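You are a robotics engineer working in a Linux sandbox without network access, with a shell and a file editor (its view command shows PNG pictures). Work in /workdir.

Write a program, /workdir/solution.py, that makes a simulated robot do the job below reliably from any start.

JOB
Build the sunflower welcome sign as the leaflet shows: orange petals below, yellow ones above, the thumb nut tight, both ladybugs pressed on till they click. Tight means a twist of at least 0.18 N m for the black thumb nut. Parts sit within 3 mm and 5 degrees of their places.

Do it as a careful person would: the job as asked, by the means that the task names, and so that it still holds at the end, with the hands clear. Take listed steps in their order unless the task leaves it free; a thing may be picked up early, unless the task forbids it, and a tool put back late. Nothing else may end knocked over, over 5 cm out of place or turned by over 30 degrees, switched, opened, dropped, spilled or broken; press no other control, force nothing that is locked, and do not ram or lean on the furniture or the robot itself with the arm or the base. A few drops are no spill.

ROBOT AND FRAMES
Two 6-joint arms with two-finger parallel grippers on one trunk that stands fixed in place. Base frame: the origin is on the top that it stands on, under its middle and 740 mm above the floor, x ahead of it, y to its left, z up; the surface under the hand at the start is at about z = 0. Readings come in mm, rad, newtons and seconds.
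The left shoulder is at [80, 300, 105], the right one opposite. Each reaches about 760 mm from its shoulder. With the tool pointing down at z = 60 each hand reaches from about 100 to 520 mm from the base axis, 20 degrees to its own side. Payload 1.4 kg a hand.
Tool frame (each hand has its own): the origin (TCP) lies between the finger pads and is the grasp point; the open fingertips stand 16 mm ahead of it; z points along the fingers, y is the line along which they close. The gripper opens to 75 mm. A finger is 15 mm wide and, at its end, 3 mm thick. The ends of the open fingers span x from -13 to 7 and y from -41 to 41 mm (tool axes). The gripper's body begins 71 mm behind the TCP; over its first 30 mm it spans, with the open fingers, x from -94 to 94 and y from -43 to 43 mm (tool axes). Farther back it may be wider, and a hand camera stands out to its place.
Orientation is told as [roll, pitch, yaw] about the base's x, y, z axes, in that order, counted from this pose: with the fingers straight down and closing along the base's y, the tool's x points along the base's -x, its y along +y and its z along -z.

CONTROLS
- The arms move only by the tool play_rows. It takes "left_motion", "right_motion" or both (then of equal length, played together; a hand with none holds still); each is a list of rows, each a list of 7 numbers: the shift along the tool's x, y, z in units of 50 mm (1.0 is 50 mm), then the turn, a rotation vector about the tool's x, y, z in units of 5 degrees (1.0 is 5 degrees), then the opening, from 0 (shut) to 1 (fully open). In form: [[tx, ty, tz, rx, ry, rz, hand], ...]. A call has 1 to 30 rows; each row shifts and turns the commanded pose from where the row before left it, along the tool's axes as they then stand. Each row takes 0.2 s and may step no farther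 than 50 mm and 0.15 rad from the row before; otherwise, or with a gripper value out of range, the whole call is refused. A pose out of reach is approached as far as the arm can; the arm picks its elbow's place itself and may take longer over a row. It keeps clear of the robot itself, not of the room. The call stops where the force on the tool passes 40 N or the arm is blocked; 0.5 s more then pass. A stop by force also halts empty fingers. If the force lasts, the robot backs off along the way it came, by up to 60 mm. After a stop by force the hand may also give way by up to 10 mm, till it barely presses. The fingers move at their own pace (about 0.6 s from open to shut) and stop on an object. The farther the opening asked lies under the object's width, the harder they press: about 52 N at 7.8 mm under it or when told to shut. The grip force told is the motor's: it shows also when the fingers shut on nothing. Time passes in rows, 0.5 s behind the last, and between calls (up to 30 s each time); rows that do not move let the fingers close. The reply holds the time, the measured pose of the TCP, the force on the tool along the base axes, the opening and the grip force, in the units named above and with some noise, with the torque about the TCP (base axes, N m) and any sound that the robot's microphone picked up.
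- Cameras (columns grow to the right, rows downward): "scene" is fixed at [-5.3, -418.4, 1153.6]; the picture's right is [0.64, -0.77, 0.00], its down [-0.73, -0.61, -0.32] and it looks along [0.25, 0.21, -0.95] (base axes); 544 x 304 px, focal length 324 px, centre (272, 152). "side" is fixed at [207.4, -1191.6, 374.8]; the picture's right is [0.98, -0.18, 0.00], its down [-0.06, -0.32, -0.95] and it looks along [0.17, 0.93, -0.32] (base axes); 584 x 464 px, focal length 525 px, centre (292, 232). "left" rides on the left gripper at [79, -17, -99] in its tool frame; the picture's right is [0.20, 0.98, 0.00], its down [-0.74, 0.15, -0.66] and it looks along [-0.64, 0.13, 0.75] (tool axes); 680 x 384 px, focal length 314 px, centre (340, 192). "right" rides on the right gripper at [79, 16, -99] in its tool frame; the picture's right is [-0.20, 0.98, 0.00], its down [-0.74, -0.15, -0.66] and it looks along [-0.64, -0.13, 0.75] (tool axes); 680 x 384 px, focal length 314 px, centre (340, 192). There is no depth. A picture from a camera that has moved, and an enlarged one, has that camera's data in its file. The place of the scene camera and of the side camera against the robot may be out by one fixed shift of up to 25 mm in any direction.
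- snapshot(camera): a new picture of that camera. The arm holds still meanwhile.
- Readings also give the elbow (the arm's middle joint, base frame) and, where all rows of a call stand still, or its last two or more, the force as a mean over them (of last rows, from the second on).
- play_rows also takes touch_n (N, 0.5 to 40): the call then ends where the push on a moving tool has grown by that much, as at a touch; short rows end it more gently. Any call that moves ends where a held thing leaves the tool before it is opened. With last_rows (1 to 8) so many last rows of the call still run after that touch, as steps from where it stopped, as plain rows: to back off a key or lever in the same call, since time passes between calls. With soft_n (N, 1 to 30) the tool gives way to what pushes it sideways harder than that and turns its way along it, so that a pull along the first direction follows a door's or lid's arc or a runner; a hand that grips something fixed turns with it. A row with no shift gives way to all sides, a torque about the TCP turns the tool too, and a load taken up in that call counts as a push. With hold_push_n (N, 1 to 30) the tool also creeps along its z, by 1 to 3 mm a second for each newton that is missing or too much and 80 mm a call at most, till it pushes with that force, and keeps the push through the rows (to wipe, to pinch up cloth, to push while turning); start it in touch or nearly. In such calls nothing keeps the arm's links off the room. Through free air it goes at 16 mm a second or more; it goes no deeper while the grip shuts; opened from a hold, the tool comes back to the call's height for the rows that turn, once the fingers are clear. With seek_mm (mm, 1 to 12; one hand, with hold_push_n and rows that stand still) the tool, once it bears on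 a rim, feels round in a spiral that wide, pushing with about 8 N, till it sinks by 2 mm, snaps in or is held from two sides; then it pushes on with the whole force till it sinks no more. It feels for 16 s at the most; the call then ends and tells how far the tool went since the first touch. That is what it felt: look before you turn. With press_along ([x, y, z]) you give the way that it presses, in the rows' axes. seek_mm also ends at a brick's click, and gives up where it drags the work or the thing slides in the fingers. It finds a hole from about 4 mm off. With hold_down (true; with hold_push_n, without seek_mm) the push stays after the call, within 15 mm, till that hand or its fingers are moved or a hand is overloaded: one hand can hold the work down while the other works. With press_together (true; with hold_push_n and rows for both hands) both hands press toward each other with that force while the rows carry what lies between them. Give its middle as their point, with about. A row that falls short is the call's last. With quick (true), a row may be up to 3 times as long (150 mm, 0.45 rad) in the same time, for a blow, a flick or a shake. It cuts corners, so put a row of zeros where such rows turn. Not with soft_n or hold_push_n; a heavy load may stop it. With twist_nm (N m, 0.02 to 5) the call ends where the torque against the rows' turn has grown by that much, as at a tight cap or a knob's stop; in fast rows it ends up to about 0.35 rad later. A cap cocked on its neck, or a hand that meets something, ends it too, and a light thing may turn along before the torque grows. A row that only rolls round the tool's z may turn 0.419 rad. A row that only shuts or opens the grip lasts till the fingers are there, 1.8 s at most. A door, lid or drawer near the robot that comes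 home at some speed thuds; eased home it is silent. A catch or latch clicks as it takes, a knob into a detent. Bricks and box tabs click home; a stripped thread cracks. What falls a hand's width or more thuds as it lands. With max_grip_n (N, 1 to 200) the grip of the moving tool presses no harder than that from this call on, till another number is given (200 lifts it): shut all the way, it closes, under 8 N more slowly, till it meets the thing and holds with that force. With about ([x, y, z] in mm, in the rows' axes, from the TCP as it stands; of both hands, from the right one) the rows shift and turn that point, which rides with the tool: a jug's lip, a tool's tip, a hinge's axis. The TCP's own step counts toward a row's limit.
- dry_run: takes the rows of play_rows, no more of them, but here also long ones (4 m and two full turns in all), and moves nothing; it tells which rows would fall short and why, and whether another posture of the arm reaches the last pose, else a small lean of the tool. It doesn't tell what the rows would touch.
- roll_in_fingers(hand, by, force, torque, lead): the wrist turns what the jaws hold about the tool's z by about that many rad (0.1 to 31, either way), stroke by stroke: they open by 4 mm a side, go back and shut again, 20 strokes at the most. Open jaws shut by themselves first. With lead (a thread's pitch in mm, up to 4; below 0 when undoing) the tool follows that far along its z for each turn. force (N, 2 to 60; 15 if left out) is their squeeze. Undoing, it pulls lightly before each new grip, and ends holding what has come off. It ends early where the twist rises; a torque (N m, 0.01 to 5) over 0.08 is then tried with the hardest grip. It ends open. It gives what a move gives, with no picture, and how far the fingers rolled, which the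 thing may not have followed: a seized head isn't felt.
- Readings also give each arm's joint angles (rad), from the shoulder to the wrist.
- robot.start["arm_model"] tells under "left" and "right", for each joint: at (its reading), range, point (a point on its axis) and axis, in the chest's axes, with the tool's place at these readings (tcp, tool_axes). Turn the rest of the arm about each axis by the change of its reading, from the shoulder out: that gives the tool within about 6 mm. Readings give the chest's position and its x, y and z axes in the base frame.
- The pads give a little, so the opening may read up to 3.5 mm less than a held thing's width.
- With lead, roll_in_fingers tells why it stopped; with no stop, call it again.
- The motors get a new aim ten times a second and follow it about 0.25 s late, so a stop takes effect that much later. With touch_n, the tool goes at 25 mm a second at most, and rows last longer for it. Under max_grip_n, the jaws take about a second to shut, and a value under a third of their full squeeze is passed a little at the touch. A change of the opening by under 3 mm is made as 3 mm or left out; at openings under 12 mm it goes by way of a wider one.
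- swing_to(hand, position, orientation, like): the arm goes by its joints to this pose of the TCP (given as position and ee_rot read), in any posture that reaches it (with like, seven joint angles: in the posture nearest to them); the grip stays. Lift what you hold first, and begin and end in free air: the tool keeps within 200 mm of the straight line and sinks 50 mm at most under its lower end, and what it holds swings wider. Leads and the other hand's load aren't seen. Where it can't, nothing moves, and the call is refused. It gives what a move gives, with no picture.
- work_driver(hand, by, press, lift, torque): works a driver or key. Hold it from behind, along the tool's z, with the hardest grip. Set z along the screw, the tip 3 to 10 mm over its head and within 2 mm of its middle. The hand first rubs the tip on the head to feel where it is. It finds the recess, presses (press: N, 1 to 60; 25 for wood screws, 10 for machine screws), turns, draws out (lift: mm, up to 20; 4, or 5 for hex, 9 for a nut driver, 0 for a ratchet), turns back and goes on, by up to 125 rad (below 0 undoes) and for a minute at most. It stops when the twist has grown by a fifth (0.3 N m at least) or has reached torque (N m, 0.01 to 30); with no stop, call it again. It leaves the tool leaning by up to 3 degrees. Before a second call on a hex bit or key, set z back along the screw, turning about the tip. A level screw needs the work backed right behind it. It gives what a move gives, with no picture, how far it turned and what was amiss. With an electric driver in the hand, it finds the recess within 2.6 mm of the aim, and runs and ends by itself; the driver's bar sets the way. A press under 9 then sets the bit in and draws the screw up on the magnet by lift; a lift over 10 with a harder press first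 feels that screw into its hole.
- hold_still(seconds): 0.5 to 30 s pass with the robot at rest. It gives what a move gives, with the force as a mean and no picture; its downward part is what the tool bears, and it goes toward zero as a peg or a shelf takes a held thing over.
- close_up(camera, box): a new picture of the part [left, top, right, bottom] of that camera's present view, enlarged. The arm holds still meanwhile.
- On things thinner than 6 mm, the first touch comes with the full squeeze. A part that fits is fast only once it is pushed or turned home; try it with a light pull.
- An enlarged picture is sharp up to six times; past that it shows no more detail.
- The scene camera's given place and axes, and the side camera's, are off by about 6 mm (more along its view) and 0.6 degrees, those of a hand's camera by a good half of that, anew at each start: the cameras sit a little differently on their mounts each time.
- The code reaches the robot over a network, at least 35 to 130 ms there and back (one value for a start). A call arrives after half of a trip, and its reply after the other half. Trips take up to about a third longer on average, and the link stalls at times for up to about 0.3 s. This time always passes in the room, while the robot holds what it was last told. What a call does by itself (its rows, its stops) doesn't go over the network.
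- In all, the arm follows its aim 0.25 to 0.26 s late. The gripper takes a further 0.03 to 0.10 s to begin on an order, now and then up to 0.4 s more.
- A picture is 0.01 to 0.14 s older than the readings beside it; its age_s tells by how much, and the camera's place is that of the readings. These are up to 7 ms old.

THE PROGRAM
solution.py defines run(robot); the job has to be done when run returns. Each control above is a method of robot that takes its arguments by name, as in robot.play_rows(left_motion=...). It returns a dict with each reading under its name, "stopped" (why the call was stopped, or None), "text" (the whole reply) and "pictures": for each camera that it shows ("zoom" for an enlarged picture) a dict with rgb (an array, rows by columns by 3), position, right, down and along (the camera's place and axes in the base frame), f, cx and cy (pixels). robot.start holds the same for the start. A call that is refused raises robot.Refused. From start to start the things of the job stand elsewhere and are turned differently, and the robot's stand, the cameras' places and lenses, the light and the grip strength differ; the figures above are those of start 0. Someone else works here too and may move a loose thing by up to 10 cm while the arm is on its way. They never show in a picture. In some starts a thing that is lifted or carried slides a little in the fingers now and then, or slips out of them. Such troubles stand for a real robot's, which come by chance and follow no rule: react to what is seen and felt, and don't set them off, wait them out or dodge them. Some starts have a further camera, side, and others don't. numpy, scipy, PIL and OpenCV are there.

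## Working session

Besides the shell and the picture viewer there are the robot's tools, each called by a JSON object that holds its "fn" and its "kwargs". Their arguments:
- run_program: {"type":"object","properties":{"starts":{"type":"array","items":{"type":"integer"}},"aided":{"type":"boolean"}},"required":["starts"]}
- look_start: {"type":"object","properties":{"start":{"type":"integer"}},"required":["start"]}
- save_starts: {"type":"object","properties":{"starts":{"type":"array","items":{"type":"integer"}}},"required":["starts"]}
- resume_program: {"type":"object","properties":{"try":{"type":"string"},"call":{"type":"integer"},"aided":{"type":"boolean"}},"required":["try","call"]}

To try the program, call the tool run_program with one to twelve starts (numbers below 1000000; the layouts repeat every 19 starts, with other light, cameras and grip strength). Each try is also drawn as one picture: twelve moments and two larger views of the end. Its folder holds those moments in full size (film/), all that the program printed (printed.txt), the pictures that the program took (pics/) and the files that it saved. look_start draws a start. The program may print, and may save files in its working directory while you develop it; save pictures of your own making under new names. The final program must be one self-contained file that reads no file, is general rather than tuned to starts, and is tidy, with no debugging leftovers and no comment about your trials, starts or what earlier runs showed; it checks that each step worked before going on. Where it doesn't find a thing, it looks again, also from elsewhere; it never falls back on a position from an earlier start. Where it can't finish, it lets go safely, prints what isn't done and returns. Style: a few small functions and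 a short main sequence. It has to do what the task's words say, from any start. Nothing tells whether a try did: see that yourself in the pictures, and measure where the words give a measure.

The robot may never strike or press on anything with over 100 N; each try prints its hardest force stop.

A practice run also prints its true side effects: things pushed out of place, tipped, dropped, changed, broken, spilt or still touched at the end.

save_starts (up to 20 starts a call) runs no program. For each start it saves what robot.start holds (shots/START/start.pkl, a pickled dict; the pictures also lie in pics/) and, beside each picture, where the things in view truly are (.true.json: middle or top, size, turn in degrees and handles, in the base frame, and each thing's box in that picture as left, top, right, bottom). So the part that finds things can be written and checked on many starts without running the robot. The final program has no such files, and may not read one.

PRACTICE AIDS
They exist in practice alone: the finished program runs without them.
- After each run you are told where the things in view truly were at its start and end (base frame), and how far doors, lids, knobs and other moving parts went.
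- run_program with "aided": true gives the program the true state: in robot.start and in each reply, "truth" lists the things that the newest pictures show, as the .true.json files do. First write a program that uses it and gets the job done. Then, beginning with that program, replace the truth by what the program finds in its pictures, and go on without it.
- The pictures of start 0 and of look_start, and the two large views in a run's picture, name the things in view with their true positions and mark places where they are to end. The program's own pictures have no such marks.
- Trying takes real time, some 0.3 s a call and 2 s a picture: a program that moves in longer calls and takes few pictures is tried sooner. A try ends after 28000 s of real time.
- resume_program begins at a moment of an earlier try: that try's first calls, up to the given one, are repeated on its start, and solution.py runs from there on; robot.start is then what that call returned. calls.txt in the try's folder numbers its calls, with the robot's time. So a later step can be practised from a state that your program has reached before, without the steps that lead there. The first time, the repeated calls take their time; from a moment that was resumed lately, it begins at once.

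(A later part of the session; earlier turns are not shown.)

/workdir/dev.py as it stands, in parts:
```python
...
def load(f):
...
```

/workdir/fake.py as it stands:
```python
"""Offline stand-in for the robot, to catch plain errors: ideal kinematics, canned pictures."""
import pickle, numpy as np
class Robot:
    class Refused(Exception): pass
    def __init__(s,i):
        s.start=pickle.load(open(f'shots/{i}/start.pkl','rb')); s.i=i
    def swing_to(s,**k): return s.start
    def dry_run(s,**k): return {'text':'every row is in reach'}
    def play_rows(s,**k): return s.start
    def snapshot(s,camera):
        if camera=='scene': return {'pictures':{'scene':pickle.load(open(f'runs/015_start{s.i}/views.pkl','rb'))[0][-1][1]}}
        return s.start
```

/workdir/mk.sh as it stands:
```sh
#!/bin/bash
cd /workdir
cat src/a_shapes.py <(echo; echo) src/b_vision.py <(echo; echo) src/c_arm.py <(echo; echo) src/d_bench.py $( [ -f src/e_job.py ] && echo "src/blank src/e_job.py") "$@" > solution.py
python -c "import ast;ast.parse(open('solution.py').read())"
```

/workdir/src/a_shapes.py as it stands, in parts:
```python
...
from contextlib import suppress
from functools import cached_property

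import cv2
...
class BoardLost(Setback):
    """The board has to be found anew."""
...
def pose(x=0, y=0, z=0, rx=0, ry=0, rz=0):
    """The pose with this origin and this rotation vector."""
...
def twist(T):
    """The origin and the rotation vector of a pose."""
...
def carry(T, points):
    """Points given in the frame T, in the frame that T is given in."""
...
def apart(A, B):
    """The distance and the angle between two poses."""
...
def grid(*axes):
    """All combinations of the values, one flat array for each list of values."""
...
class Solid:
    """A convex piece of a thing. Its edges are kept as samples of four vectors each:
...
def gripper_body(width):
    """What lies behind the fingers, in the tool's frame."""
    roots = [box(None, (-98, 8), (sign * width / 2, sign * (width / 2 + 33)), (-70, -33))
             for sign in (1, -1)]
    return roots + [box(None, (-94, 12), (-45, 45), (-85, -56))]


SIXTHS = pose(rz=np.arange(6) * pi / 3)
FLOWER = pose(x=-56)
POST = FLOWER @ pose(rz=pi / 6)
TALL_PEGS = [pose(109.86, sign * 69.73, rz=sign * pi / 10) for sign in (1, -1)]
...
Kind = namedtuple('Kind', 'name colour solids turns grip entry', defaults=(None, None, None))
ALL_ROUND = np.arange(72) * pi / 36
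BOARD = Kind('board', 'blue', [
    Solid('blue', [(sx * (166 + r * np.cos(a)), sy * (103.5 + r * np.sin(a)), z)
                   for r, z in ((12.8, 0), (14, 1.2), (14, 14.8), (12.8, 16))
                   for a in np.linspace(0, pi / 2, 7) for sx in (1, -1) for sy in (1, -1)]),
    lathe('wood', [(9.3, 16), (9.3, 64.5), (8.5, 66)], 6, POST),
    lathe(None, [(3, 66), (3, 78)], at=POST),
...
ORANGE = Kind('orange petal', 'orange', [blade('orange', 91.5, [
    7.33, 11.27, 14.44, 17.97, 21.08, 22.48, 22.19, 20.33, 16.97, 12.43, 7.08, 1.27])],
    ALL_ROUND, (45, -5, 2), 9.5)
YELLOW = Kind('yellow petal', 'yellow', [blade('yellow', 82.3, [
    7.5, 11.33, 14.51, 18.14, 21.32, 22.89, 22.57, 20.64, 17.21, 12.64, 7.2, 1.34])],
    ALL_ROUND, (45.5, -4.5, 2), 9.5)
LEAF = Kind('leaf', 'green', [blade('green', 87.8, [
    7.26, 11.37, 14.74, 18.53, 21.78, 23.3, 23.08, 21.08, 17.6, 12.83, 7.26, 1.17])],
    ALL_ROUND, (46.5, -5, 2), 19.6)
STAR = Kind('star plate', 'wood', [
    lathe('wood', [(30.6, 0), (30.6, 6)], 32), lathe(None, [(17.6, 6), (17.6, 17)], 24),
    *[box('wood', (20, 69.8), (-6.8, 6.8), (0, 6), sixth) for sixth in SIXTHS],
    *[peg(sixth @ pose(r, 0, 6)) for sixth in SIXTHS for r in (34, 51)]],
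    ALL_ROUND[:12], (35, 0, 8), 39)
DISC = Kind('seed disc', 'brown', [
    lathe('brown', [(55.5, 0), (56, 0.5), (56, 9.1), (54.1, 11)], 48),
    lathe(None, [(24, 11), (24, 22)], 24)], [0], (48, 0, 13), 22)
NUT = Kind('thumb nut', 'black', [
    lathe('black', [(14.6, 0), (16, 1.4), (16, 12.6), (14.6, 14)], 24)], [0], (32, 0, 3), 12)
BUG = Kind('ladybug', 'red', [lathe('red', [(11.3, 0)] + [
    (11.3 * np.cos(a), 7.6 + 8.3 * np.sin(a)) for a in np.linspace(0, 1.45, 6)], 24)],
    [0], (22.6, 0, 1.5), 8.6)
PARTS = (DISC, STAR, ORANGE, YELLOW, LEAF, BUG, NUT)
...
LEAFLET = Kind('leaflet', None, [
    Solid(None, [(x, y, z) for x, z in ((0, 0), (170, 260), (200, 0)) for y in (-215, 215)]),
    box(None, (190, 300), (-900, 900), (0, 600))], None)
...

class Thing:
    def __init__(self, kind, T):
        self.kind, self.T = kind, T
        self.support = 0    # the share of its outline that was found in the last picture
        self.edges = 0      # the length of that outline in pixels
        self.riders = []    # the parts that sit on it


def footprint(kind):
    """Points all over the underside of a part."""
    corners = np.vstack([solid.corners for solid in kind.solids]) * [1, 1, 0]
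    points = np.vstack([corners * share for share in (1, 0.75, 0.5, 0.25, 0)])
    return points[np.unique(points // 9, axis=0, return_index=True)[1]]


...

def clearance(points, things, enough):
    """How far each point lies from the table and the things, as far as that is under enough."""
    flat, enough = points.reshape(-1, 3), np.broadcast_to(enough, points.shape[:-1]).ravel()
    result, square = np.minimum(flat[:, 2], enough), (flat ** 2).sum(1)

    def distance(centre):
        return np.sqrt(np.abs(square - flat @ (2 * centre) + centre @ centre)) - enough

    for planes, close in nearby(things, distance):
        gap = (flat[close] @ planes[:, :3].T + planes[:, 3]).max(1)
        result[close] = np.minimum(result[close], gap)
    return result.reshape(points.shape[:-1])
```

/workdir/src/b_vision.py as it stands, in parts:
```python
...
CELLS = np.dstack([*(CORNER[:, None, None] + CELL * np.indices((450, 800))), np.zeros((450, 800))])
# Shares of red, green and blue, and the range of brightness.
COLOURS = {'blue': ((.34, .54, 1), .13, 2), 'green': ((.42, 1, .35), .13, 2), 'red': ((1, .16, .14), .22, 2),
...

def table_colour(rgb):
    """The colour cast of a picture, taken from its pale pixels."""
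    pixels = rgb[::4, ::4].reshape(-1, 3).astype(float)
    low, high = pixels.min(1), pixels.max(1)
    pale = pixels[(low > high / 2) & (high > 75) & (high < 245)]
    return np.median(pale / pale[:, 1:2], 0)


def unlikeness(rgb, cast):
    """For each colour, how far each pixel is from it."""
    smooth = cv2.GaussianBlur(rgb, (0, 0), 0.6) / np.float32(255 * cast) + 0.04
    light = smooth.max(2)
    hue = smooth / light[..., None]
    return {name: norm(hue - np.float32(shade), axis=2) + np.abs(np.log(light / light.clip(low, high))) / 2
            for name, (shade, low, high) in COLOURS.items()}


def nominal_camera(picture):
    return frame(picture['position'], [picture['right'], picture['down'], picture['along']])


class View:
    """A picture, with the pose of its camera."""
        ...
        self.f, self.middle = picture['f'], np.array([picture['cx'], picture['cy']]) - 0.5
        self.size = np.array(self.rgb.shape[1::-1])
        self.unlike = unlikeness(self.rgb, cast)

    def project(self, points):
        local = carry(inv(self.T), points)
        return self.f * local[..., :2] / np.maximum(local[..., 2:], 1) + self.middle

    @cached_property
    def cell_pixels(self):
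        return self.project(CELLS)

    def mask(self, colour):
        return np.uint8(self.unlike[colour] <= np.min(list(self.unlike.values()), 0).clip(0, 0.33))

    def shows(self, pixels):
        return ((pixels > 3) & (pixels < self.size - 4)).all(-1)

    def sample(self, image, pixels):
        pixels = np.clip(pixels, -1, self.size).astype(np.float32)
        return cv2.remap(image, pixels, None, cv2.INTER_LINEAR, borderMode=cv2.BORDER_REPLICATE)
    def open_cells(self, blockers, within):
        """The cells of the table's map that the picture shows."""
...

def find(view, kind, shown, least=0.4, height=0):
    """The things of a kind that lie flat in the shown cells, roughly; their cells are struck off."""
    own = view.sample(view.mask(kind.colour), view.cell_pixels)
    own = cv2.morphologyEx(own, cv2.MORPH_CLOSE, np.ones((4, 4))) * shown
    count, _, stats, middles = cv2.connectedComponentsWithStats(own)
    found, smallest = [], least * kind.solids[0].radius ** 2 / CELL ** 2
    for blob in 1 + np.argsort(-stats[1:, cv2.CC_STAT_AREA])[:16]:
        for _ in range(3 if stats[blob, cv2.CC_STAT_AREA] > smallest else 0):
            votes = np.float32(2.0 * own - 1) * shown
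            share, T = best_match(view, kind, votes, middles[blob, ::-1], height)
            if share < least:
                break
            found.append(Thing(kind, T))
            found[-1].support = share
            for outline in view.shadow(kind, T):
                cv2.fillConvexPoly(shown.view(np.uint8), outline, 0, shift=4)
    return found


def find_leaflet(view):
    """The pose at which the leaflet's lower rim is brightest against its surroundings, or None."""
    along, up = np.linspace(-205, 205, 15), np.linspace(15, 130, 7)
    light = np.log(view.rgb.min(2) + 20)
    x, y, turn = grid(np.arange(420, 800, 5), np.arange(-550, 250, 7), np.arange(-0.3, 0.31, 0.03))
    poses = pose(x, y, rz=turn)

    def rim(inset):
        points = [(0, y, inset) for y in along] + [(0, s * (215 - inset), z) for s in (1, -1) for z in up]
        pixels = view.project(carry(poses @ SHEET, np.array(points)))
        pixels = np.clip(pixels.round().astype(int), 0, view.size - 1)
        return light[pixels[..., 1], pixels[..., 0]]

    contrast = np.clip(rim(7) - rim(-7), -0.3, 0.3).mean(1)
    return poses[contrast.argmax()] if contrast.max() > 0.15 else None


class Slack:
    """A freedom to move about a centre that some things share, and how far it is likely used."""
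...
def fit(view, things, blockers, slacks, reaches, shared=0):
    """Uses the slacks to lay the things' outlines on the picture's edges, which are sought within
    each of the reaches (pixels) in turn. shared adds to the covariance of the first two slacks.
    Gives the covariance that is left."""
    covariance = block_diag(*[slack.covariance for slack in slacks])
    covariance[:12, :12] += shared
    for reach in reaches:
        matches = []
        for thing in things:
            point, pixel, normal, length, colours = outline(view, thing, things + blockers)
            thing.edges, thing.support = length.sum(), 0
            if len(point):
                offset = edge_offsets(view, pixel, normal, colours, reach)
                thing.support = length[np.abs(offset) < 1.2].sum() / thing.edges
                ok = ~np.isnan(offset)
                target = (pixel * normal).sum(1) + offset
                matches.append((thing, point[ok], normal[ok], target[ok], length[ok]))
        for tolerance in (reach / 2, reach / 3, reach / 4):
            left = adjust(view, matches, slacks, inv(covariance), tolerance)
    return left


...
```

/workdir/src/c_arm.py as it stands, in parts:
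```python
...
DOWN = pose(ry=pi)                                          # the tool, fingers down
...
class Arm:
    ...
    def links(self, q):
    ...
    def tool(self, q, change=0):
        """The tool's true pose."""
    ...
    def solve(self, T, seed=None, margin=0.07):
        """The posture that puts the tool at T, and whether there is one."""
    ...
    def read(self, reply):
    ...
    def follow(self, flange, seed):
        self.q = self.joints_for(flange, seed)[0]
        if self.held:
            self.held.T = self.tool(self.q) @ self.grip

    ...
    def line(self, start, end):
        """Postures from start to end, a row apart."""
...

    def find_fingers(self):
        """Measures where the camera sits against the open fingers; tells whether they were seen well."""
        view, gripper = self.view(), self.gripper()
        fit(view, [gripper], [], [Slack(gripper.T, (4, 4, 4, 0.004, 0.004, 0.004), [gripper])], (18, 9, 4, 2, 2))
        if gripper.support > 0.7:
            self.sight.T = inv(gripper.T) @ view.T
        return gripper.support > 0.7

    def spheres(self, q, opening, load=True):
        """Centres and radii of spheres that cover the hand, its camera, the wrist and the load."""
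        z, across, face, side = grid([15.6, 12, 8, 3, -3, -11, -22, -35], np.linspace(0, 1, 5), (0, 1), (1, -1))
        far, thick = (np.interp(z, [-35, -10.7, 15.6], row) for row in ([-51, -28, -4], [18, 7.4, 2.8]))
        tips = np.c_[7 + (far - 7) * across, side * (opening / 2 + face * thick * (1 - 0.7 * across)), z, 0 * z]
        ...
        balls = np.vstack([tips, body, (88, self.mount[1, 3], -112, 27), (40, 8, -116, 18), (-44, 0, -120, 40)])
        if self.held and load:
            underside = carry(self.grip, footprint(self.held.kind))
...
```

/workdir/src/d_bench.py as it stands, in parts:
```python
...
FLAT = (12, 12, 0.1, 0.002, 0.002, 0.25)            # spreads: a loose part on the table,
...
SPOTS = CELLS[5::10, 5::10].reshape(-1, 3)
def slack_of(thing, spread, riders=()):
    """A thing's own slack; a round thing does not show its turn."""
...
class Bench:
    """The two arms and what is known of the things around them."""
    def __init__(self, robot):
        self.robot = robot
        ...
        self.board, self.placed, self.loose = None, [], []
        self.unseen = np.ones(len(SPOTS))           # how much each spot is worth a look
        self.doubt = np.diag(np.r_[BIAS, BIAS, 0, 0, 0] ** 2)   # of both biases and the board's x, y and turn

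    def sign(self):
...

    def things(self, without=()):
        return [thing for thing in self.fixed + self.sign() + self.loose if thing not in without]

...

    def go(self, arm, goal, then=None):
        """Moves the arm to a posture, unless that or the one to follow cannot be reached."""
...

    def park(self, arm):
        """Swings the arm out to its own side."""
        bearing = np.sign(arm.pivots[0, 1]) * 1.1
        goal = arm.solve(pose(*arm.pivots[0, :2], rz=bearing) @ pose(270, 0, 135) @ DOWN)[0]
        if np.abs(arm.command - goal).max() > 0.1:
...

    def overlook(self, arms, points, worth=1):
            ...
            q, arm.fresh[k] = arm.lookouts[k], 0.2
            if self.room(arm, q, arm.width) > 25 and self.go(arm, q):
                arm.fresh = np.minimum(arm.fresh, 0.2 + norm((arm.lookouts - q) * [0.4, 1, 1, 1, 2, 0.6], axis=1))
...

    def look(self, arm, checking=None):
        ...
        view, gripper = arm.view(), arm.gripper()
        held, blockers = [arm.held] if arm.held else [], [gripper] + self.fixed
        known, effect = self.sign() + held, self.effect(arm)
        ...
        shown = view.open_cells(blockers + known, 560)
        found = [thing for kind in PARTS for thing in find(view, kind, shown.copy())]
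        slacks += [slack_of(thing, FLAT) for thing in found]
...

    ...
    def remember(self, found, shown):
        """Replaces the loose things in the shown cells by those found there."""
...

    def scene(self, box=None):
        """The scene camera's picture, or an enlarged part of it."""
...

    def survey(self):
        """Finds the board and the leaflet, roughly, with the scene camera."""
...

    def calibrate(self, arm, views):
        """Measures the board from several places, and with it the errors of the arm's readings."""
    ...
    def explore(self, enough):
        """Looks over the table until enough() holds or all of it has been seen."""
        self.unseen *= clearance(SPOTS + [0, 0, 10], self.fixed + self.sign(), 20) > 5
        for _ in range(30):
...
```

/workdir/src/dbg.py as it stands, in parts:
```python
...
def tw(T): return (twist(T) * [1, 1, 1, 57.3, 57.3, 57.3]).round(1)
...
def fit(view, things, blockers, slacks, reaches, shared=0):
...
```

View /workdir/tmp/m.png

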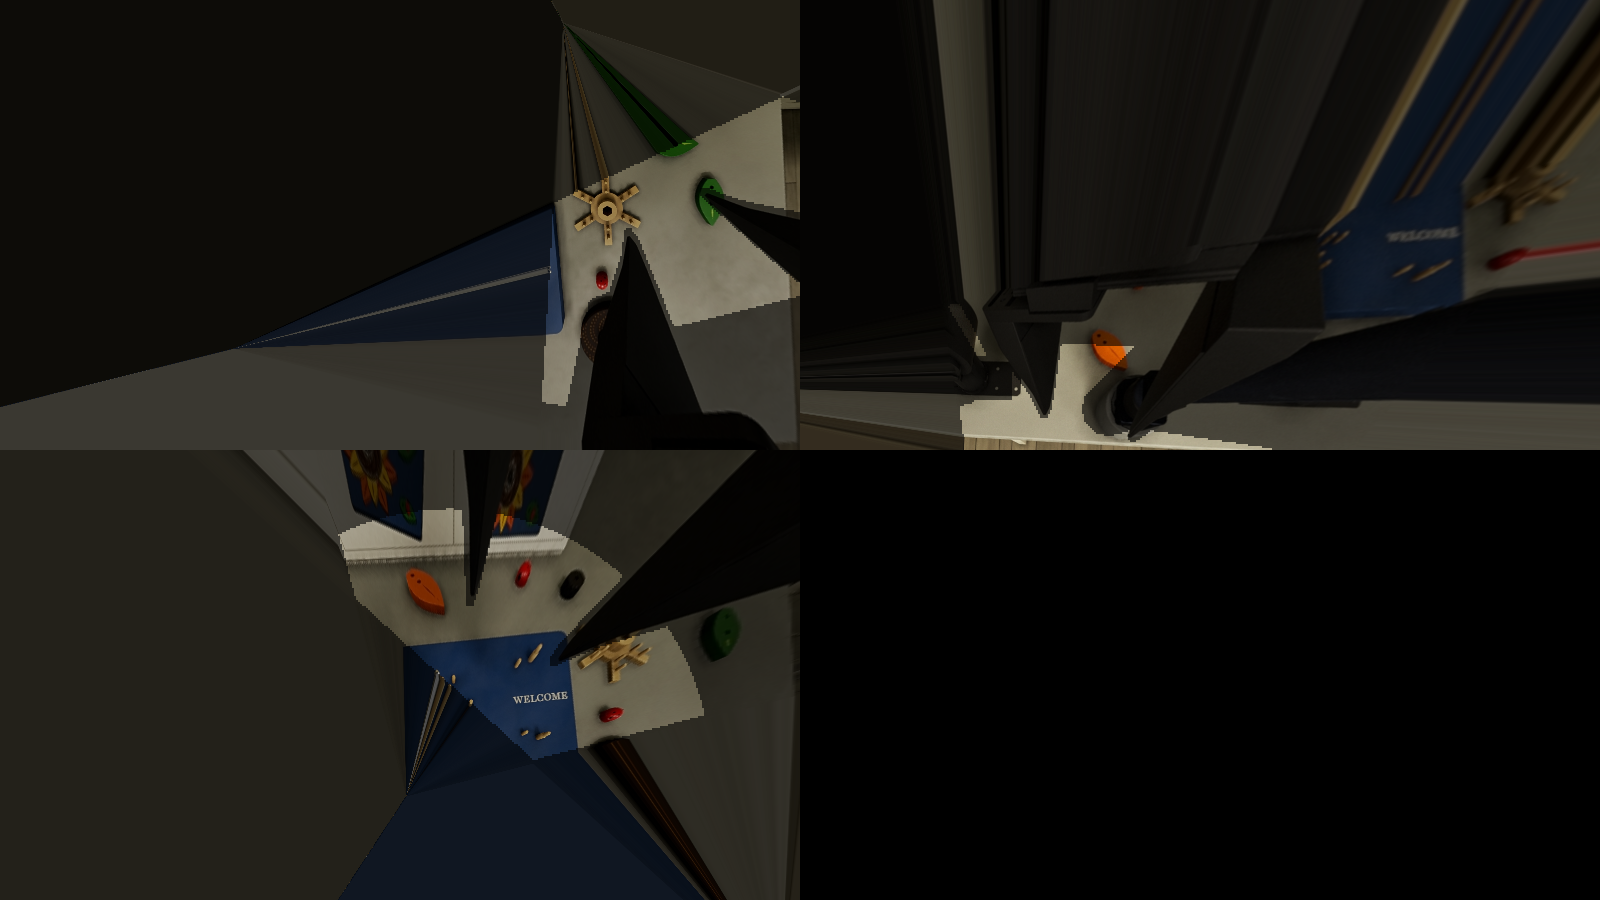

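```bash
cd /workdir && python - <<'E'
s=open('src/b_vision.py').read()
a=s.index("# Shares of red"); b=s.index("def table_colour")
s=s[:a]+'''# Shares of red, green and blue, the range of brightness, and the colour it is most easily taken for.
COLOURS = {'blue': ((.34, .54, 1), .13, 2, 'grey'), 'green': ((.42, 1, .35), .11, 2, 'grey'),
           'red': ((1, .18, .16), .16, 2, 'orange'), 'orange': ((1, .45, .1), .3, 2, 'yellow'),
           'yellow': ((1, .82, .09), .28, 2, 'orange'), 'wood': ((1, .78, .5), .25, 2, 'grey'),
           'brown': ((1, .5, .35), .08, .36, 'grey'), 'black': ((1, .97, .95), .01, .17, 'grey'),
           'grey': ((1, 1, 1), .3, 2, 'black')}


'''+s[b:]
s=s.replace("for name, (shade, low, high) in COLOURS","for name, (shade, low, high, _) in COLOURS")
s=s.replace("return np.uint8(self.unlike[colour] <= np.min(list(self.unlike.values()), 0).clip(0, 0.33))","return np.uint8(self.unlike[colour] < self.unlike[COLOURS[colour][3]].clip(0, 0.33))")
s=s.replace('''def nominal_camera(picture):''','''def sharp_scene(robot, zoom=3):
    """The scene camera's picture, put together from enlarged parts."""
    whole = robot.start['pictures']['scene']
    size = np.array(whole['rgb'].shape[1::-1])
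    sharp = dict(whole, **{key: zoom * whole[key] for key in ('f', 'cx', 'cy')})
    sharp['rgb'] = cv2.resize(whole['rgb'], None, fx=zoom, fy=zoom)
    for corner in np.column_stack(grid(range(zoom), range(zoom))):
        box = np.clip([size * corner // zoom - 2, size * (corner + 1) // zoom + 2], 0, size)
        part = robot.close_up(camera='scene', box=box.ravel().tolist())['pictures']['zoom']
        scale = sharp['f'] / part['f']
        shift = [sharp[key] - 0.5 - scale * (part[key] - 0.5) for key in ('cx', 'cy')]
        cv2.warpAffine(part['rgb'], np.c_[scale * np.eye(2), shift], (zoom * size).tolist(), sharp['rgb'],
                       borderMode=cv2.BORDER_TRANSPARENT)
    return sharp


def nominal_camera(picture):''')
s=s.replace('''def find_leaflet(view):''','''def find_parts(view, shown, height=0):
    """All parts in the shown cells, roughly; the larger kinds take their cells first."""
    shown = shown.copy()
    return [thing for kind in PARTS for thing in find(view, kind, shown, height)]


def find_leaflet(view):''')
s=s.replace("def find(view, kind, shown, least=0.4, height=0):","def find(view, kind, shown, height=0, least=0.4):")
open('src/b_vision.py','w').write(s)

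s=open('src/a_shapes.py').read()
s=s.replace("return roots + [box(None, (-94, 12), (-45, 45), (-85, -56))]","return roots + [box(None, (-94, 12), (-45, 45), (-85, -60))]")
s=s.replace("""    None)


class Thing""","""    None)
CLUTTER = Kind('whatever may lie on the table', None, [box(None, (-100, 900), (-1000, 700), (0, 22))], None)


class Thing""")
open('src/a_shapes.py','w').write(s)

s=open('src/c_arm.py').read()
s=s.replace('''    def find_fingers(self):''','''    def body(self):
        """The whole arm, generously, as something that blocks the sight."""
        joints = carry(self.links(self.q + self.bias[:6]), self.pivots[:, None])
        cube = np.column_stack(grid(*[(-48, 48)] * 3))
        centres, radii = self.spheres(self.q, self.width)
        hand = centres[:, None] + cube * (radii[:, None, None] + 15) / 55
        pieces = [joints[1:3] + cube, joints[2:4] + cube, np.vstack([joints[3:] + cube, hand])]
        return Thing(Kind('arm', None, [Solid(None, piece.reshape(-1, 3)) for piece in pieces], None), pose())

    def find_fingers(self):''')
open('src/c_arm.py','w').write(s)

s=open('src/d_bench.py').read()
a=s.index("    def scene(self"); b=s.index("    def calibrate")
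s=s[:a]+'''    def survey(self, bearing=1.1, board_lost=False):
        """Maps the table with the scene camera, the arms swung out of the way."""
        for arm in self.arms:
            self.park(arm, bearing)
        picture = sharp_scene(self.robot)
        view = View(picture, self.scene_error @ nominal_camera(picture), table_colour(picture['rgb']))
        arms = [arm.body() for arm in self.arms]
        if board_lost:
            self.find_board(view, arms)
        aim = Slack(self.board.T, (20, 20, 20, 0.01, 0.01, 0.03), [view])
        fit(view, self.sign(), arms, [aim], (24, 12, 6, 3, 2))
        if self.board.support < 0.5:
            raise BoardLost('the board is not where it was')
        self.scene_error, leaflet = view.T @ inv(nominal_camera(picture)), find_leaflet(view)
        if leaflet is not None:
            self.fixed[1:] = [Thing(LEAFLET, leaflet)]
        blockers = arms + self.fixed + self.sign()
        shown = view.open_cells(blockers, 3000)
        found = find_parts(view, shown)
        fit(view, found, blockers, [aim] * 0 + [slack_of(thing, FLAT) for thing in found], (4, 2, 2))
        self.remember([thing for thing in found if thing.support > 0.6], shown)

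    def find_board(self, view, blockers):
        """Finds the board wherever it lies, either way round, and moves the sign there."""
        rough = find(view, BOARD, view.open_cells(blockers, 3000), least=0.25)
        if not rough:
            raise BoardLost('the board is not in sight')
        boards = [Thing(BOARD, rough[0].T @ pose(rz=turn)) for turn in (0, pi)]
        for board in boards:
            fit(view, [board], blockers, [slack_of(board, (20, 20, 15, 0.01, 0.01, 0.1))], (30, 15, 8, 4, 2))
        x, y, _, _, _, turn = twist(max(boards, key=lambda board: board.support).T)
        self.board = self.board or boards[0]
        motion = pose(x, y, rz=turn) @ inv(self.board.T)
        for thing in self.sign():
            thing.T = motion @ thing.T
        self.doubt = block_diag(self.doubt[:24, :24], np.diag([18, 18, 0.03]) ** 2)

'''+s[b:]
s=s.replace("[aim] * 0 + ","")
s=s.replace("        self.unseen = np.ones","        self.scene_error = pose()\n        self.unseen = np.ones")
s=s.replace("found = [thing for kind in PARTS for thing in find(view, kind, shown.copy())]","found = find_parts(view, shown)")
s=s.replace('''    def park(self, arm):
        """Swings the arm out to its own side."""
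        bearing = np.sign(arm.pivots[0, 1]) * 1.1
        goal = arm.solve(pose(*arm.pivots[0, :2], rz=bearing) @ pose(270, 0, 135) @ DOWN)[0]''','''    def park(self, arm, bearing=1.1):
        """Swings the arm out to its own side."""
        base = pose(*arm.pivots[0, :2], rz=np.sign(arm.pivots[0, 1]) * bearing)
        goal = arm.solve(base @ pose(270, 0, 135) @ DOWN)[0]''')
a=s.index("    def things(self"); b=s.index("    def go(self")
s=s[:a]+'''    def things(self, without=None):
        return [thing for thing in self.fixed + self.sign() + self.loose if thing is not without]

    def route(self, arm, goal):
        """A free path to the posture, no higher than it has to be; None if there is none."""
        ends, tall = np.array([arm.command, goal]), self.fixed + self.sign() + [Thing(CLUTTER, pose())]
        least = min(arm.room(ends, arm.width, self.things()).min(), 15)
        for rise in (0, 0.06, 0.12, 0.2, 0.3, 0.45):
            up, over = ends - rise * np.eye(6)[1]
            legs = [arm.line(arm.command, up), arm.line(up, over), arm.line(over, goal)]
            high = len(legs[1]) == 1 or arm.room(np.linspace(up, over, 4 * len(legs[1])), arm.width, tall).min() > 18
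            if high and arm.room(np.vstack(legs), arm.width, self.things()).min() > least - 3:
                return np.vstack([np.vstack([leg, leg[-1:]]) for leg in legs] if rise else legs[1])

'''+s[b:]
s=s.replace("self.room(arm, q, arm.width) > 25","arm.room(q, arm.width, self.things()) > 25")
s=s.replace("held, blockers = [arm.held] if arm.held else [], [gripper] + self.fixed","held = [arm.held] if arm.held else []\n        blockers = [gripper] + self.fixed + [other.body() for other in self.arms if other is not arm]")
open('src/d_bench.py','w').write(s)

s=open('src/c_arm.py').read()
s=s.replace("def spheres(self, q, opening, load=True):","def spheres(self, q, opening):").replace("if self.held and load:","if self.held:")
s+='''
    def room(self, q, opening, things):
        """How far the hand stays from the things in these postures, up to 30 mm."""
        centres, radii = self.spheres(q, opening)
        return (clearance(centres, things, radii + 30) - radii).min(-1)
'''
open('src/c_arm.py','w').write(s)
s=open('src/b_vision.py').read()
s=s.replace("""    covariance = block_diag(*[slack.covariance for slack in slacks])
    covariance[:12, :12] += shared
""","""    covariance = block_diag(*[slack.covariance for slack in slacks])
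    covariance[:12, :12] += shared
""")
open('src/b_vision.py','w').write(s)
E
cat > src/e_test.py <<'E'
def run(robot):
    bench = Bench(robot)
    for arm in bench.arms: arm.find_fingers()
    bench.survey(board_lost=True); print(tw(bench.board.T), tw(bench.fixed[1].T), time.process_time())
    print([sum(t.kind is k for t in bench.loose) for k in PARTS])
    for arm in bench.arms: bench.calibrate(arm, 4); print(tw(bench.board.T))
    bench.survey(0.1); print([sum(t.kind is k for t in bench.loose) for k in PARTS])
    bench.survey()
    for a in bench.arms: print(a.side, a.bias[:6] * 1000, a.bias[6:] * [1, 1, 1, 1000, 1000, 1000])
    print([sum(t.kind is k for t in bench.loose) for k in PARTS], tw(bench.board.T), time.process_time())
    pickle.dump(dict(board=bench.board.T, leaflet=bench.fixed[1].T, loose=[(t.kind.name, t.T) for t in bench.loose], arms=[(a.bias, a.sight.T) for a in bench.arms], unseen=bench.unseen), open('map.pkl', 'wb'))
E
python - <<'E'
s=open('/workdir/src/dbg.py').read()
s+='''
import builtins
_log = open('log.txt', 'w')
def print(*a):
    builtins.print(*a, file=_log, flush=True)
'''
open('/workdir/src/dbg.py','w').write(s)
E
./mk.sh src/dbg.py src/e_test.py
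```

```text
(no output)
```

{"fn": "run_program", "kwargs": {"starts": [5]}}

```text
start 5: the program ran to its end; ended at 74 s after 63 calls; force stops 0; side effects: none; picture: runs/019_start5/film.png
truly, at the start (base frame, mm): blue sign board middle [298.0, -323.0, 39.0], turned -87.0 degrees; orange petal middle [115.0, 32.0, 6.0], turned -137.0 degrees; orange petal middle [285.0, -11.0, 6.0], turned 4.0 degrees; orange petal middle [431.0, -90.0, 6.0], turned -12.0 degrees; orange petal middle [605.0, 34.0, 6.0], turned 119.0 degrees; orange petal middle [520.0, -246.0, 6.0], turned -137.0 degrees; orange petal middle [473.0, -7.0, 6.0], turned -12.0 degrees; star plate middle [409.0, -596.0, 8.0], turned -89.0 degrees; yellow petal middle [418.0, 267.0, 6.0], turned 177.0 degrees; yellow petal middle [264.0, 121.0, 6.0], turned -169.0 degrees; yellow petal middle [378.0, 63.0, 6.0], turned 0.0 degrees; yellow petal middle [135.0, 202.0, 6.0], turned 100.0 degrees; yellow petal middle [501.0, 152.0, 6.0], turned 58.0 degrees; yellow petal middle [399.0, 169.0, 6.0], turned -173.0 degrees; brown seed disc middle [172.0, -594.0, 11.0], turned -78.0 degrees; green wooden leaf middle [415.0, -793.0, 6.0], turned 179.0 degrees
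truly, at the end (base frame, mm): blue sign board middle [298.0, -323.0, 39.0], turned -87.0 degrees; orange petal middle [115.0, 32.0, 6.0], turned -137.0 degrees; orange petal middle [285.0, -11.0, 6.0], turned 4.0 degrees; orange petal middle [431.0, -90.0, 6.0], turned -12.0 degrees; orange petal middle [605.0, 34.0, 6.0], turned 119.0 degrees; orange petal middle [520.0, -246.0, 6.0], turned -137.0 degrees; orange petal middle [473.0, -7.0, 6.0], turned -12.0 degrees; star plate middle [409.0, -596.0, 8.0], turned -89.0 degrees; yellow petal middle [418.0, 267.0, 6.0], turned 177.0 degrees; yellow petal middle [264.0, 121.0, 6.0], turned -169.0 degrees; yellow petal middle [378.0, 63.0, 6.0], turned 0.0 degrees; yellow petal middle [135.0, 202.0, 6.0], turned 100.0 degrees; yellow petal middle [501.0, 152.0, 6.0], turned 58.0 degrees; yellow petal middle [399.0, 169.0, 6.0], turned -173.0 degrees; brown seed disc middle [172.0, -594.0, 11.0], turned -78.0 degrees; green wooden leaf middle [415.0, -793.0, 6.0], turned 179.0 degrees
```

```bash
cd /workdir && cat runs/019_start5/log.txt | cut -c1-330; ls runs/019_start5
```

```text
   fit1 [-0.5 -0.8 -5.3  0.2 -0.   0. ] gr0.96/625
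   fit2 [-3.2  2.2  2.6 -0.  -0.1 -0.1] gr0.94/574
   fit3 [ 0.4  6.8 13.7  0.4  0.4 -1.8] bo0.63/1553
   fit4 [-0.2 -6.8 13.9 -0.4 -0.1 -1.7] bo0.98/1535
   fit5 [ -0.   -0.  -13.9   0.4   0.2   0. ] bo0.98/1498
   fit6 [-0.  -0.5 -0.  -0.   0.   0.8] st0.01/529 st0.05/567 st0.41/744 or0.13/221 or0.43/220 or0.55/221 or0.65/224 or0.92/251 or0.65/237 ye0.29/212 ye0.58/204 ye0.45/211 ye0.70/213 ye0.59/222 ye0.49/239 le0.28/225 le0.54/129 la0.43/77 th0.28/109
[ 305.4 -325.2    0.     0.     0.   -86.7] [ 600. -305.    0.    0.    0.   -0.] 6.525445651
[0, 0, 3, 1, 0, 0, 0]
   fit7 [ 2.6 -2.6 -1.9  0.6  0.7  1. ] bo0.97/1451 or1.00/127 or0.97/97 la0.98/75 th0.66/124
   fit8 [ 1.2  3.   0.6  0.3 -0.5  0.4] bo0.98/1169 or0.99/140 or0.93/224 or0.91/133 ye1.00/206 ye0.97/127 ye0.99/125 la1.00/53
   fit9 [ 0.9  0.6 -1.  -0.1  0.7 -0.2] bo0.98/1196 se0.48/144 le0.86/126 la1.00/62 th0.83/124
   fit10 [-0.7 -0.6 -0.1 -0.  -0.3  0.1] bo0.98/1294 or0.99/284
[ 299.1 -321.3    0.     0.     0.   -86.3]
   fit11 [-5.  11.3  5.6 -2.4 -0.6 -3.2] bo0.97/1277 ye0.38/107
   fit12 [ 0.1 -1.2 -1.6  0.4 -0.3 -0.3] bo0.95/1173 or1.00/228 or0.98/153 or0.95/231 or0.87/212
   fit13 [ 1.2 -0.2  0.8  0.1  0.3 -0.3] bo0.97/1220
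   fit14 [ 0.8  0.9 -1.   0.1  0.4 -0.4] bo0.93/1235 or0.95/262
[ 298.9 -321.6    0.     0.     0.   -86.6]
   fit15 [-3.8 -6.5 -0.  -0.   0.1  0.1] bo0.96/992
   fit16 [-2.1 -1.9 -0.   0.  -0.   0. ] se1.00/405 st0.67/751 or1.00/221 or0.99/221 or0.92/224 or0.89/237 or1.00/251 or0.90/136 ye0.92/212 ye0.90/204 ye0.98/211 ye0.87/213 ye0.99/238 ye0.87/222 le0.98/225 le0.98/226 la0.97/84 th0.80/109
[1, 1, 6, 6, 2, 2, 1]
   fit17 [-0.2  0.2 -0.2  0.1 -0.1  0. ] bo0.99/1456
   fit18 [ 0.6 -2.4  0.   0.  -0.   0.4] st0.03/553 st0.03/557 st0.62/705 or1.00/221 or0.95/220 or0.98/221 or0.95/224 or0.91/237 or1.00/251 ye0.92/212 ye0.87/204 ye0.95/211 ye0.87/213 ye0.87/222 ye0.99/239 le0.97/224 la0.98/77 th0.89/109
right [ 8.88 -2.17 -3.24  1.98 20.83 34.28] [-0.06  0.14  0.19  1.53  0.03  1.22]
left [-11.41  -5.98  30.56  15.33   8.44  52.5 ] [ 0.45 -0.18 -0.19  2.27 -3.57 -1.92]
[1, 1, 6, 6, 2, 2, 1] [ 298.9 -321.6    0.     0.     0.   -86.6] 19.979495332
calls.txt
f001.jpg
f002.jpg
f003.jpg
f004.jpg
f005.jpg
f006.jpg
f007.jpg
f008.jpg
f009.jpg
f010.jpg
f011.jpg
f012.jpg
f013.jpg
f014.jpg
f015.jpg
f016.jpg
f017.jpg
f018.jpg
film
film.png
log.txt
map.pkl
pics
printed.txt
solution.py
```

```bash
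cd /workdir && python - <<'E'
s=open('src/b_vision.py').read()
s=s.replace('''    @cached_property
    def cell_pixels(self):
        return self.project(CELLS)

''','')
s=s.replace("view.sample(view.mask(kind.colour), view.cell_pixels)","view.sample(view.mask(kind.colour), view.project(CELLS))")
open('src/b_vision.py','w').write(s)
s=open('src/a_shapes.py').read()
s=s.replace("from functools import cached_property\n","")
s=s.replace('''def footprint(kind):''','''def symmetries(kind):
    """The turns that leave the look of a kind unchanged."""
    return pose(rz=ALL_ROUND[::len(kind.turns)])


def footprint(kind):''')
open('src/a_shapes.py','w').write(s)
E
cat > src/e_job.py <<'E'
# ---------------------------------------------------------------- choosing a way

Way = namedtuple('Way', 'cost arm part grip goal place')    # place: None if the goal is a stop on the table
TILTS = np.array([-0.4, -0.2, 0, 0.2, 0.4, 0.55, 0.68])
BACK = pose(z=-45)          # from a grasp to the pose from which the hand looks at it
SPARE = 11                  # how much wider than a part the fingers open


def grasps(kind):
    """The tool's poses, in the part's frame, in which it can hold the part."""
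    heading, tilt = grid(np.arange(12) * pi / 6 if len(symmetries(kind)) > 1 or kind is BUG else [0, pi], TILTS)
    _, x, z = kind.grip
    return pose(x, 0, z + 4.5 * np.abs(np.sin(tilt)), rz=heading) @ pose(ry=-tilt) @ DOWN @ pose(-1.5, 0, -15.6)


def rate(arm, tools, others, opening, things):
    """What it costs to move the tool between each of two poses; inf where that cannot be done."""
    cost = np.full(tools.shape[:-2], np.inf)
    near = norm(tools[..., :2, 3] - arm.pivots[0, :2], axis=-1) < 700
    q, ok = arm.solve(np.array([pose(z=4) @ tools[near], others[near]]))
    near[near] = ok = ok.all(0) & (np.abs(q[0] - q[1]).max(1) < 0.8)
    if near.any():
        q, upright = q[:, ok], -tools[near][:, 2, 2]
        room = arm.room(np.linspace(*q, 3), opening, things).min(0)
        margin = np.minimum(q - arm.limits[0], arm.limits[1] - q).min((0, 2))
        inner = norm(arm.tool(q[0])[:, None, :2, 3] - 100 * arm.tool(q[0])[:, None, :2, 2] - arm.pivots[0, :2], axis=2)[:, 0]
        cost[near] = np.where(room < 2.5, np.inf, 8 * (1 - upright) + 0.3 * (5.5 - room).clip(0)
                              + 5 * (0.3 - margin).clip(0) + (210 - inner).clip(0) / 15 + inner / 1000)
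    return cost


def stops(bench, kind):
    """Some free poses on the table where a part can be put down on its way."""
    known = np.vstack([carry(thing.T, footprint(thing.kind)) for thing in bench.sign() + bench.loose])
    table = ConvexHull(np.vstack([known[:, :2], [(60, -300), (60, 300)]])).equations
    x, y, turn = bench.dice.uniform((100, -700, -pi), (560, 400, pi), (1500, 3)).T
    poses = pose(x, y, rz=turn)[(np.c_[x, y, np.ones(len(x))] @ table.T < 0).all(1)]
    free = clearance(carry(poses, footprint(kind)) + [0, 0, 100] * np.array(0), bench.things(), 20, floor=False).min(1) > 14
    poses = poses[free]
    between = np.argsort(np.abs(poses[:, 1, 3]))
    return poses[np.r_[between[:70], bench.dice.permutation(between[70:])[:50]]]


def ways(bench, kind, places):
    """The ways to bring a part of the kind to one of the places, or nearer to it; the cheapest first."""
    grips, opening = grasps(kind), kind.grip[0] + SPARE
    goals = np.array([place.T() for place in places])
    seats, takes, found = {}, {}, []
    for arm in bench.arms:
        tools = goals[:, None] @ grips
        seats[arm] = 2 * rate(arm, tools, pose(z=kind.entry + 16) @ tools, opening - 5, bench.things())
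        for part in bench.loose:
            if part.kind is kind:
                tools = part.T @ grips
                takes[arm, part] = take = rate(arm, tools, tools @ BACK, opening, bench.things(part))
                cost = take + seats[arm]
                found += [Way(cost[p, g], arm, part, grips[g], goals[p], places[p]) for p, g in np.argwhere(cost < 9)]
    if not found or min(way.cost for way in found) > 3.5:
        goals = stops(bench, kind)
        tools = goals[:, None] @ grips
        puts = {arm: rate(arm, tools, tools @ BACK, opening, bench.things()) for arm in bench.arms}
        onward = np.min([(puts[arm] + seats[arm].min(0)).min(1) for arm in bench.arms], 0)
        onward = np.min([onward] + [(put + (put + onward[:, None]).min(0)).min(1) + 2 for put in puts.values()], 0)
        for (arm, part), take in takes.items():
            cost = take + puts[arm] + onward[:, None] + 2
            found += [Way(cost[p, g], arm, part, grips[g], goals[p], None) for p, g in np.argwhere(cost < 30)]
    return sorted(found, key=lambda way: way.cost)
E
python - <<'E'
s=open('/workdir/src/a_shapes.py').read()
s=s.replace('''def clearance(points, things, enough):
    """How far each point lies from the table and the things, as far as that is under enough."""''','''def clearance(points, things, enough):
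    """How far each point lies from the things, as far as that is under enough."""''')
s=s.replace("result, square = np.minimum(flat[:, 2], enough), (flat ** 2).sum(1)","result, square = enough.astype(float), (flat ** 2).sum(1)")
open('/workdir/src/a_shapes.py','w').write(s)
s=open('/workdir/src/c_arm.py').read()
s=s.replace("return (clearance(centres, things, radii + 30) - radii).min(-1)","return (np.minimum(clearance(centres, things, radii + 30), centres[..., 2]) - radii).min(-1)")
s=s.replace("How far the hand stays from the things in","How far the hand stays from the table and the things in")
open('/workdir/src/c_arm.py','w').write(s)
s=open('/workdir/src/e_job.py').read()
s=s.replace("clearance(carry(poses, footprint(kind)) + [0, 0, 100] * np.array(0), bench.things(), 20, floor=False)","clearance(carry(poses, footprint(kind) + [0, 0, 4]), bench.things(), 20)")
open('/workdir/src/e_job.py','w').write(s)
s=open('/workdir/src/d_bench.py').read()
s=s.replace("        self.scene_error = pose()\n","        self.scene_error, self.dice = pose(), np.random.default_rng(0)\n")
s=s.replace("clearance(SPOTS + [0, 0, 10], self.fixed + self.sign(), 20) > 5","clearance(SPOTS + [0, 0, 4], self.fixed + self.sign(), 20) > 5")
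open('/workdir/src/d_bench.py','w').write(s)
E
python - <<'E'
import json,glob
d=json.load(open('/workdir/shots/8/pics/000_scene.true.json')); print(type(d), (d if isinstance(d,list) else d)[:2] if isinstance(d,list) else list(d)[:5])
E
```

```text
<class 'dict'> ['time_s', 'things']
```

```bash
cd /workdir && python - <<'E'
s=open('/workdir/src/e_job.py').read()
s=s.replace('''Way = namedtuple(''','''# The leaflet's steps: the parts, what carries them, and their places on that.
STEPS = [(ORANGE, BOARD, FLOWER @ SIXTHS @ pose(69.85, 0, 16)),
         (STAR, BOARD, [POST @ pose(z=27)]),
         (YELLOW, STAR, SIXTHS @ pose(65.1, 0, 6)),
         (DISC, BOARD, [FLOWER @ pose(z=44)]),
         (NUT, BOARD, [FLOWER @ pose(z=66)]),
         (LEAF, BOARD, [at @ pose(0.2, 0, 16) for at in TALL_PEGS]),
         (BUG, BOARD, [pose(*at[:2, 3], 27) for at in TALL_PEGS])]
Place = namedtuple('Place', 'carrier offset')
Way = namedtuple(''',1)
s=s.replace("goals = np.array([place.T() for place in places])","goals = np.array([place.carrier.T @ place.offset for place in places])")
s=s.replace('''def grasps(kind):''','''def open_places(bench, kind, carried_by, offsets):
    """The places of a step that are still empty, in all the turns that the part allows."""
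    carrier = next(thing for thing in bench.sign() if thing.kind is carried_by)
    taken = [thing.T for thing in bench.placed if thing.kind is kind]
    turns = symmetries(kind)[::6 if len(kind.turns) == 1 else 1]
    return [Place(carrier, offset @ turn) for offset in offsets for turn in turns
            if all(apart(carrier.T @ offset, T)[0] > 20 for T in taken)]


def grasps(kind):''')
open('/workdir/src/e_job.py','w').write(s)
E
cat > t9.py <<'E'
import sys,time
for f in ('a_shapes','b_vision','c_arm','d_bench','e_job'): exec(open(f'src/{f}.py').read())
import fake,json,pickle
np.set_printoptions(precision=1,suppress=True,linewidth=200)
K={'blue sign board':BOARD,'orange petal':ORANGE,'yellow petal':YELLOW,'star plate':STAR,'brown seed disc':DISC,'green wooden leaf':LEAF}
def world(i):
    r=fake.Robot(i); b=Bench(r)
    for t in json.load(open(f'shots/{i}/pics/000_scene.true.json'))['things']:
        k=K[t['name']]; th=Thing(k,pose(*t['middle'][:2],rz=np.radians(t['turn_deg']-90*(k is STAR))))
        if k is BOARD: b.board=th
        else: b.loose.append(th)
    p=r.start['pictures']['scene']; v=View(p,nominal_camera(p),table_colour(p['rgb'])); L=find_leaflet(v)
    if L is not None: b.fixed.append(Thing(LEAFLET,L))
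    return b
if __name__=='__main__':
  for i in map(int,sys.argv[1:]):
    b=world(i); out=[]; t0=time.time()
    for kind,by,offs in STEPS:
        if by is STAR and not any(t.kind is STAR for t in b.placed): b.placed.append(Thing(STAR,b.board.T@POST@pose(z=27)))
        for n in range(25):
            pl=open_places(b,kind,by,offs)
            if not pl or not any(t.kind is kind for t in b.loose): break
            w=ways(b,kind,pl)
            if not w:
                out.append(f'!!{kind.name[:2]}'+str([(twist(t.T)[[0,1,5]]*[1,1,57.3]).round().astype(int).tolist() for t in b.loose if t.kind is kind])); 
                b.loose=[t for t in b.loose if t.kind is not kind]; break
            w=w[0]; w.part.T=w.goal
            out.append(f"{kind.name[0] if w.place else '>'}{w.arm.side[0].upper()}{w.cost:.0f}")
            if w.place: b.loose.remove(w.part); b.placed.append(w.part)
    print(i,f'{time.time()-t0:.0f}s',' '.join(out),flush=True)
E
python -c "
import json;print(json.load(open('shots/8/pics/000_scene.true.json'))['things'][:2])"
```

```text
[{'name': 'blue sign board', 'centre': [298.0, -326.0, 39.0], 'size': [360.0, 235.0, 78.0], 'yaw': -89.0, 'tilt': 0, 'foot_top_z': [0.0, 78.0], 'box': [234, 121, 340, 215]}, {'name': 'orange petal', 'centre': [100.0, -91.0, 6.0], 'size': [92.0, 45.0, 11.0], 'yaw': -69.0, 'tilt': 0, 'foot_top_z': [0.0, 11.0], 'box': [197, 167, 221, 179]}]
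```

```bash
cd /workdir && sed -i "s/t\['middle'\]/t['centre']/; s/t\['turn_deg'\]/t['yaw']/" t9.py && export OMP_NUM_THREADS=1 OPENBLAS_NUM_THREADS=1 && (timeout 550 python t9.py 0 1 2 3 4 5 6 7 8 9 > tmp/p1.txt 2>&1 & timeout 550 python t9.py 10 11 12 13 14 15 16 17 18 > tmp/p2.txt 2>&1; wait); cat tmp/p1.txt tmp/p2.txt
```

```text
0 41s oR1 oR1 oR1 oL3 >L9 oR6 >R14 >R13 >R13 >R13 >R13 >R13 >R13 >R13 >R13 >R13 >R13 >R13 >R13 >R13 >R13 >R13 >R13 >R13 >R13 sR2 yR1 yL3 >L3 yR1 >L5 yR2 >L11 yL5 >L12 yR7 sR2 lR4
1 20s oR1 oR1 oR1 oR1 oL5 >R11 oR8 !!st[[608, -662, -80]] yR1 yR3 >L3 yR1 >L4 yR1 >R8 yR4 >L10 yR5 sR1 lR1
2 8s oR1 oR1 oR1 oR2 oR2 !!or[[591, 17, -102]] sR1 yR1 yR2 yR2 yR3 >L4 yR1 !!ye[[547, 193, 81]] sR1 lR1
3 10s oR1 oL2 oL3 oL3 oR4 !!or[[615, 263, 109]] sR2 yR1 yL2 yL2 yL2 >L4 yR1 >L6 yR2 sR2 lR2
4 12s oR1 oR1 oR1 oR1 oR1 >L5 oR2 sR3 yR1 yR2 >L4 yR1 >L4 yR1 >L5 yR1 >L7 yR2 sR1 !!le[[383, -798, -5]]
5 13s oR1 oR1 oR3 >R4 oR1 >L7 oR3 >L11 oR4 sR1 yR2 yR2 >L4 yR1 >L4 yR1 >L4 yR1 >R8 yR3 sR1 !!le[[415, -793, 179]]
6 11s oR1 oR1 oR1 oR3 oR3 >L4 oR1 sR1 yR1 yL2 yL3 >L4 yR1 >L4 yR1 >L6 yR1 sR1 lR1
7 14s oR1 oR2 oR2 oR3 oL3 >R8 oR1 sR1 yL2 yL3 >L4 yR1 >L4 yR1 >L4 yR1 >L8 yR1 sR1 lR1
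8 15s oR1 oR1 >L4 oR1 >L4 oR1 >R8 oR3 >R12 oR4 sR1 yR1 yR1 yR3 yR3 yR3 !!ye[[715, 13, 58]] sR1 >R5 lR1
9 11s oR1 oR1 oR2 oR3 >L5 oR1 >L5 oR1 sR1 yR1 yR1 >L3 yR1 >L4 yR1 >L4 yR1 >L5 yR1 sR1 lR1
10 12s oR1 oR1 oR2 oR2 >R5 oR1 >L5 oR1 sR3 yR1 yR1 >L3 yR1 >L4 yR1 >L4 yR1 >L7 yR1 sR1 !!le[[574, -743, -129]]
11 15s oR1 oR1 oR2 oR2 >L4 oR1 !!or[[649, 201, 71]] sR1 yL2 yL2 yL3 yL3 >L5 yR1 >L7 yR1 sR5 lR1
12 16s oR1 oR1 oL3 >L3 oR1 >L4 oR1 >R9 oR5 sR1 yR1 yR2 yR3 >L4 yR1 >L5 yR1 >R8 yR2 sR2 >R4 lR1
13 12s oR1 oR1 oR2 oR2 >L4 oR1 >L9 oR2 sR1 yR2 yR3 yL3 >L3 yR1 >L6 yR1 !!ye[[23, -119, 89]] sR1 !!le[[455, -751, 38]]
14 50s oR1 oR1 oR3 oR4 oL5 >R15 >R15 >R15 >R15 >R15 >R15 >R15 >R15 >R15 >R15 >R15 >R15 >R15 >R15 >R15 >R15 >R15 >R15 >R15 >R15 sR4 yR1 yR1 yL3 >L4 yR1 >L11 yR8 >R14 >R13 >R13 >R13 >R13 >R13 >R13 >R13 >R13 >R13 >R13 >R13 >R13 >R13 >R13 >R13 >R13 >R13 sR4 >R4 lR1
15 15s oR1 oR1 oR1 oR2 oR3 >L10 oR6 sR1 yR1 yR1 >L4 yR1 >L4 yR1 >L6 yR2 !!ye[[14, 91, -177]] sR1 !!le[[650, -516, 33]]
16 10s oR1 oR1 oR1 oR2 oR3 !!or[[590, -9, 102]] sR1 yR1 yR1 >L3 yR1 >L4 yR1 yR5 >L6 yR2 sR1 lR1
17 13s oL1 oL1 oL2 oL3 oL4 >L5 oR1 sR1 yL2 yL2 yL2 yL3 >L4 yR1 !!ye[[661, 212, 125]] sR3 >R4 lR1
18 11s oR1 oR1 oR2 oR2 oR3 >L4 oR1 sR2 yR2 yR2 yR3 >L4 yR1 >L5 yR1 !!ye[[656, 3, 89]] sR1 >R4 lR1
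```

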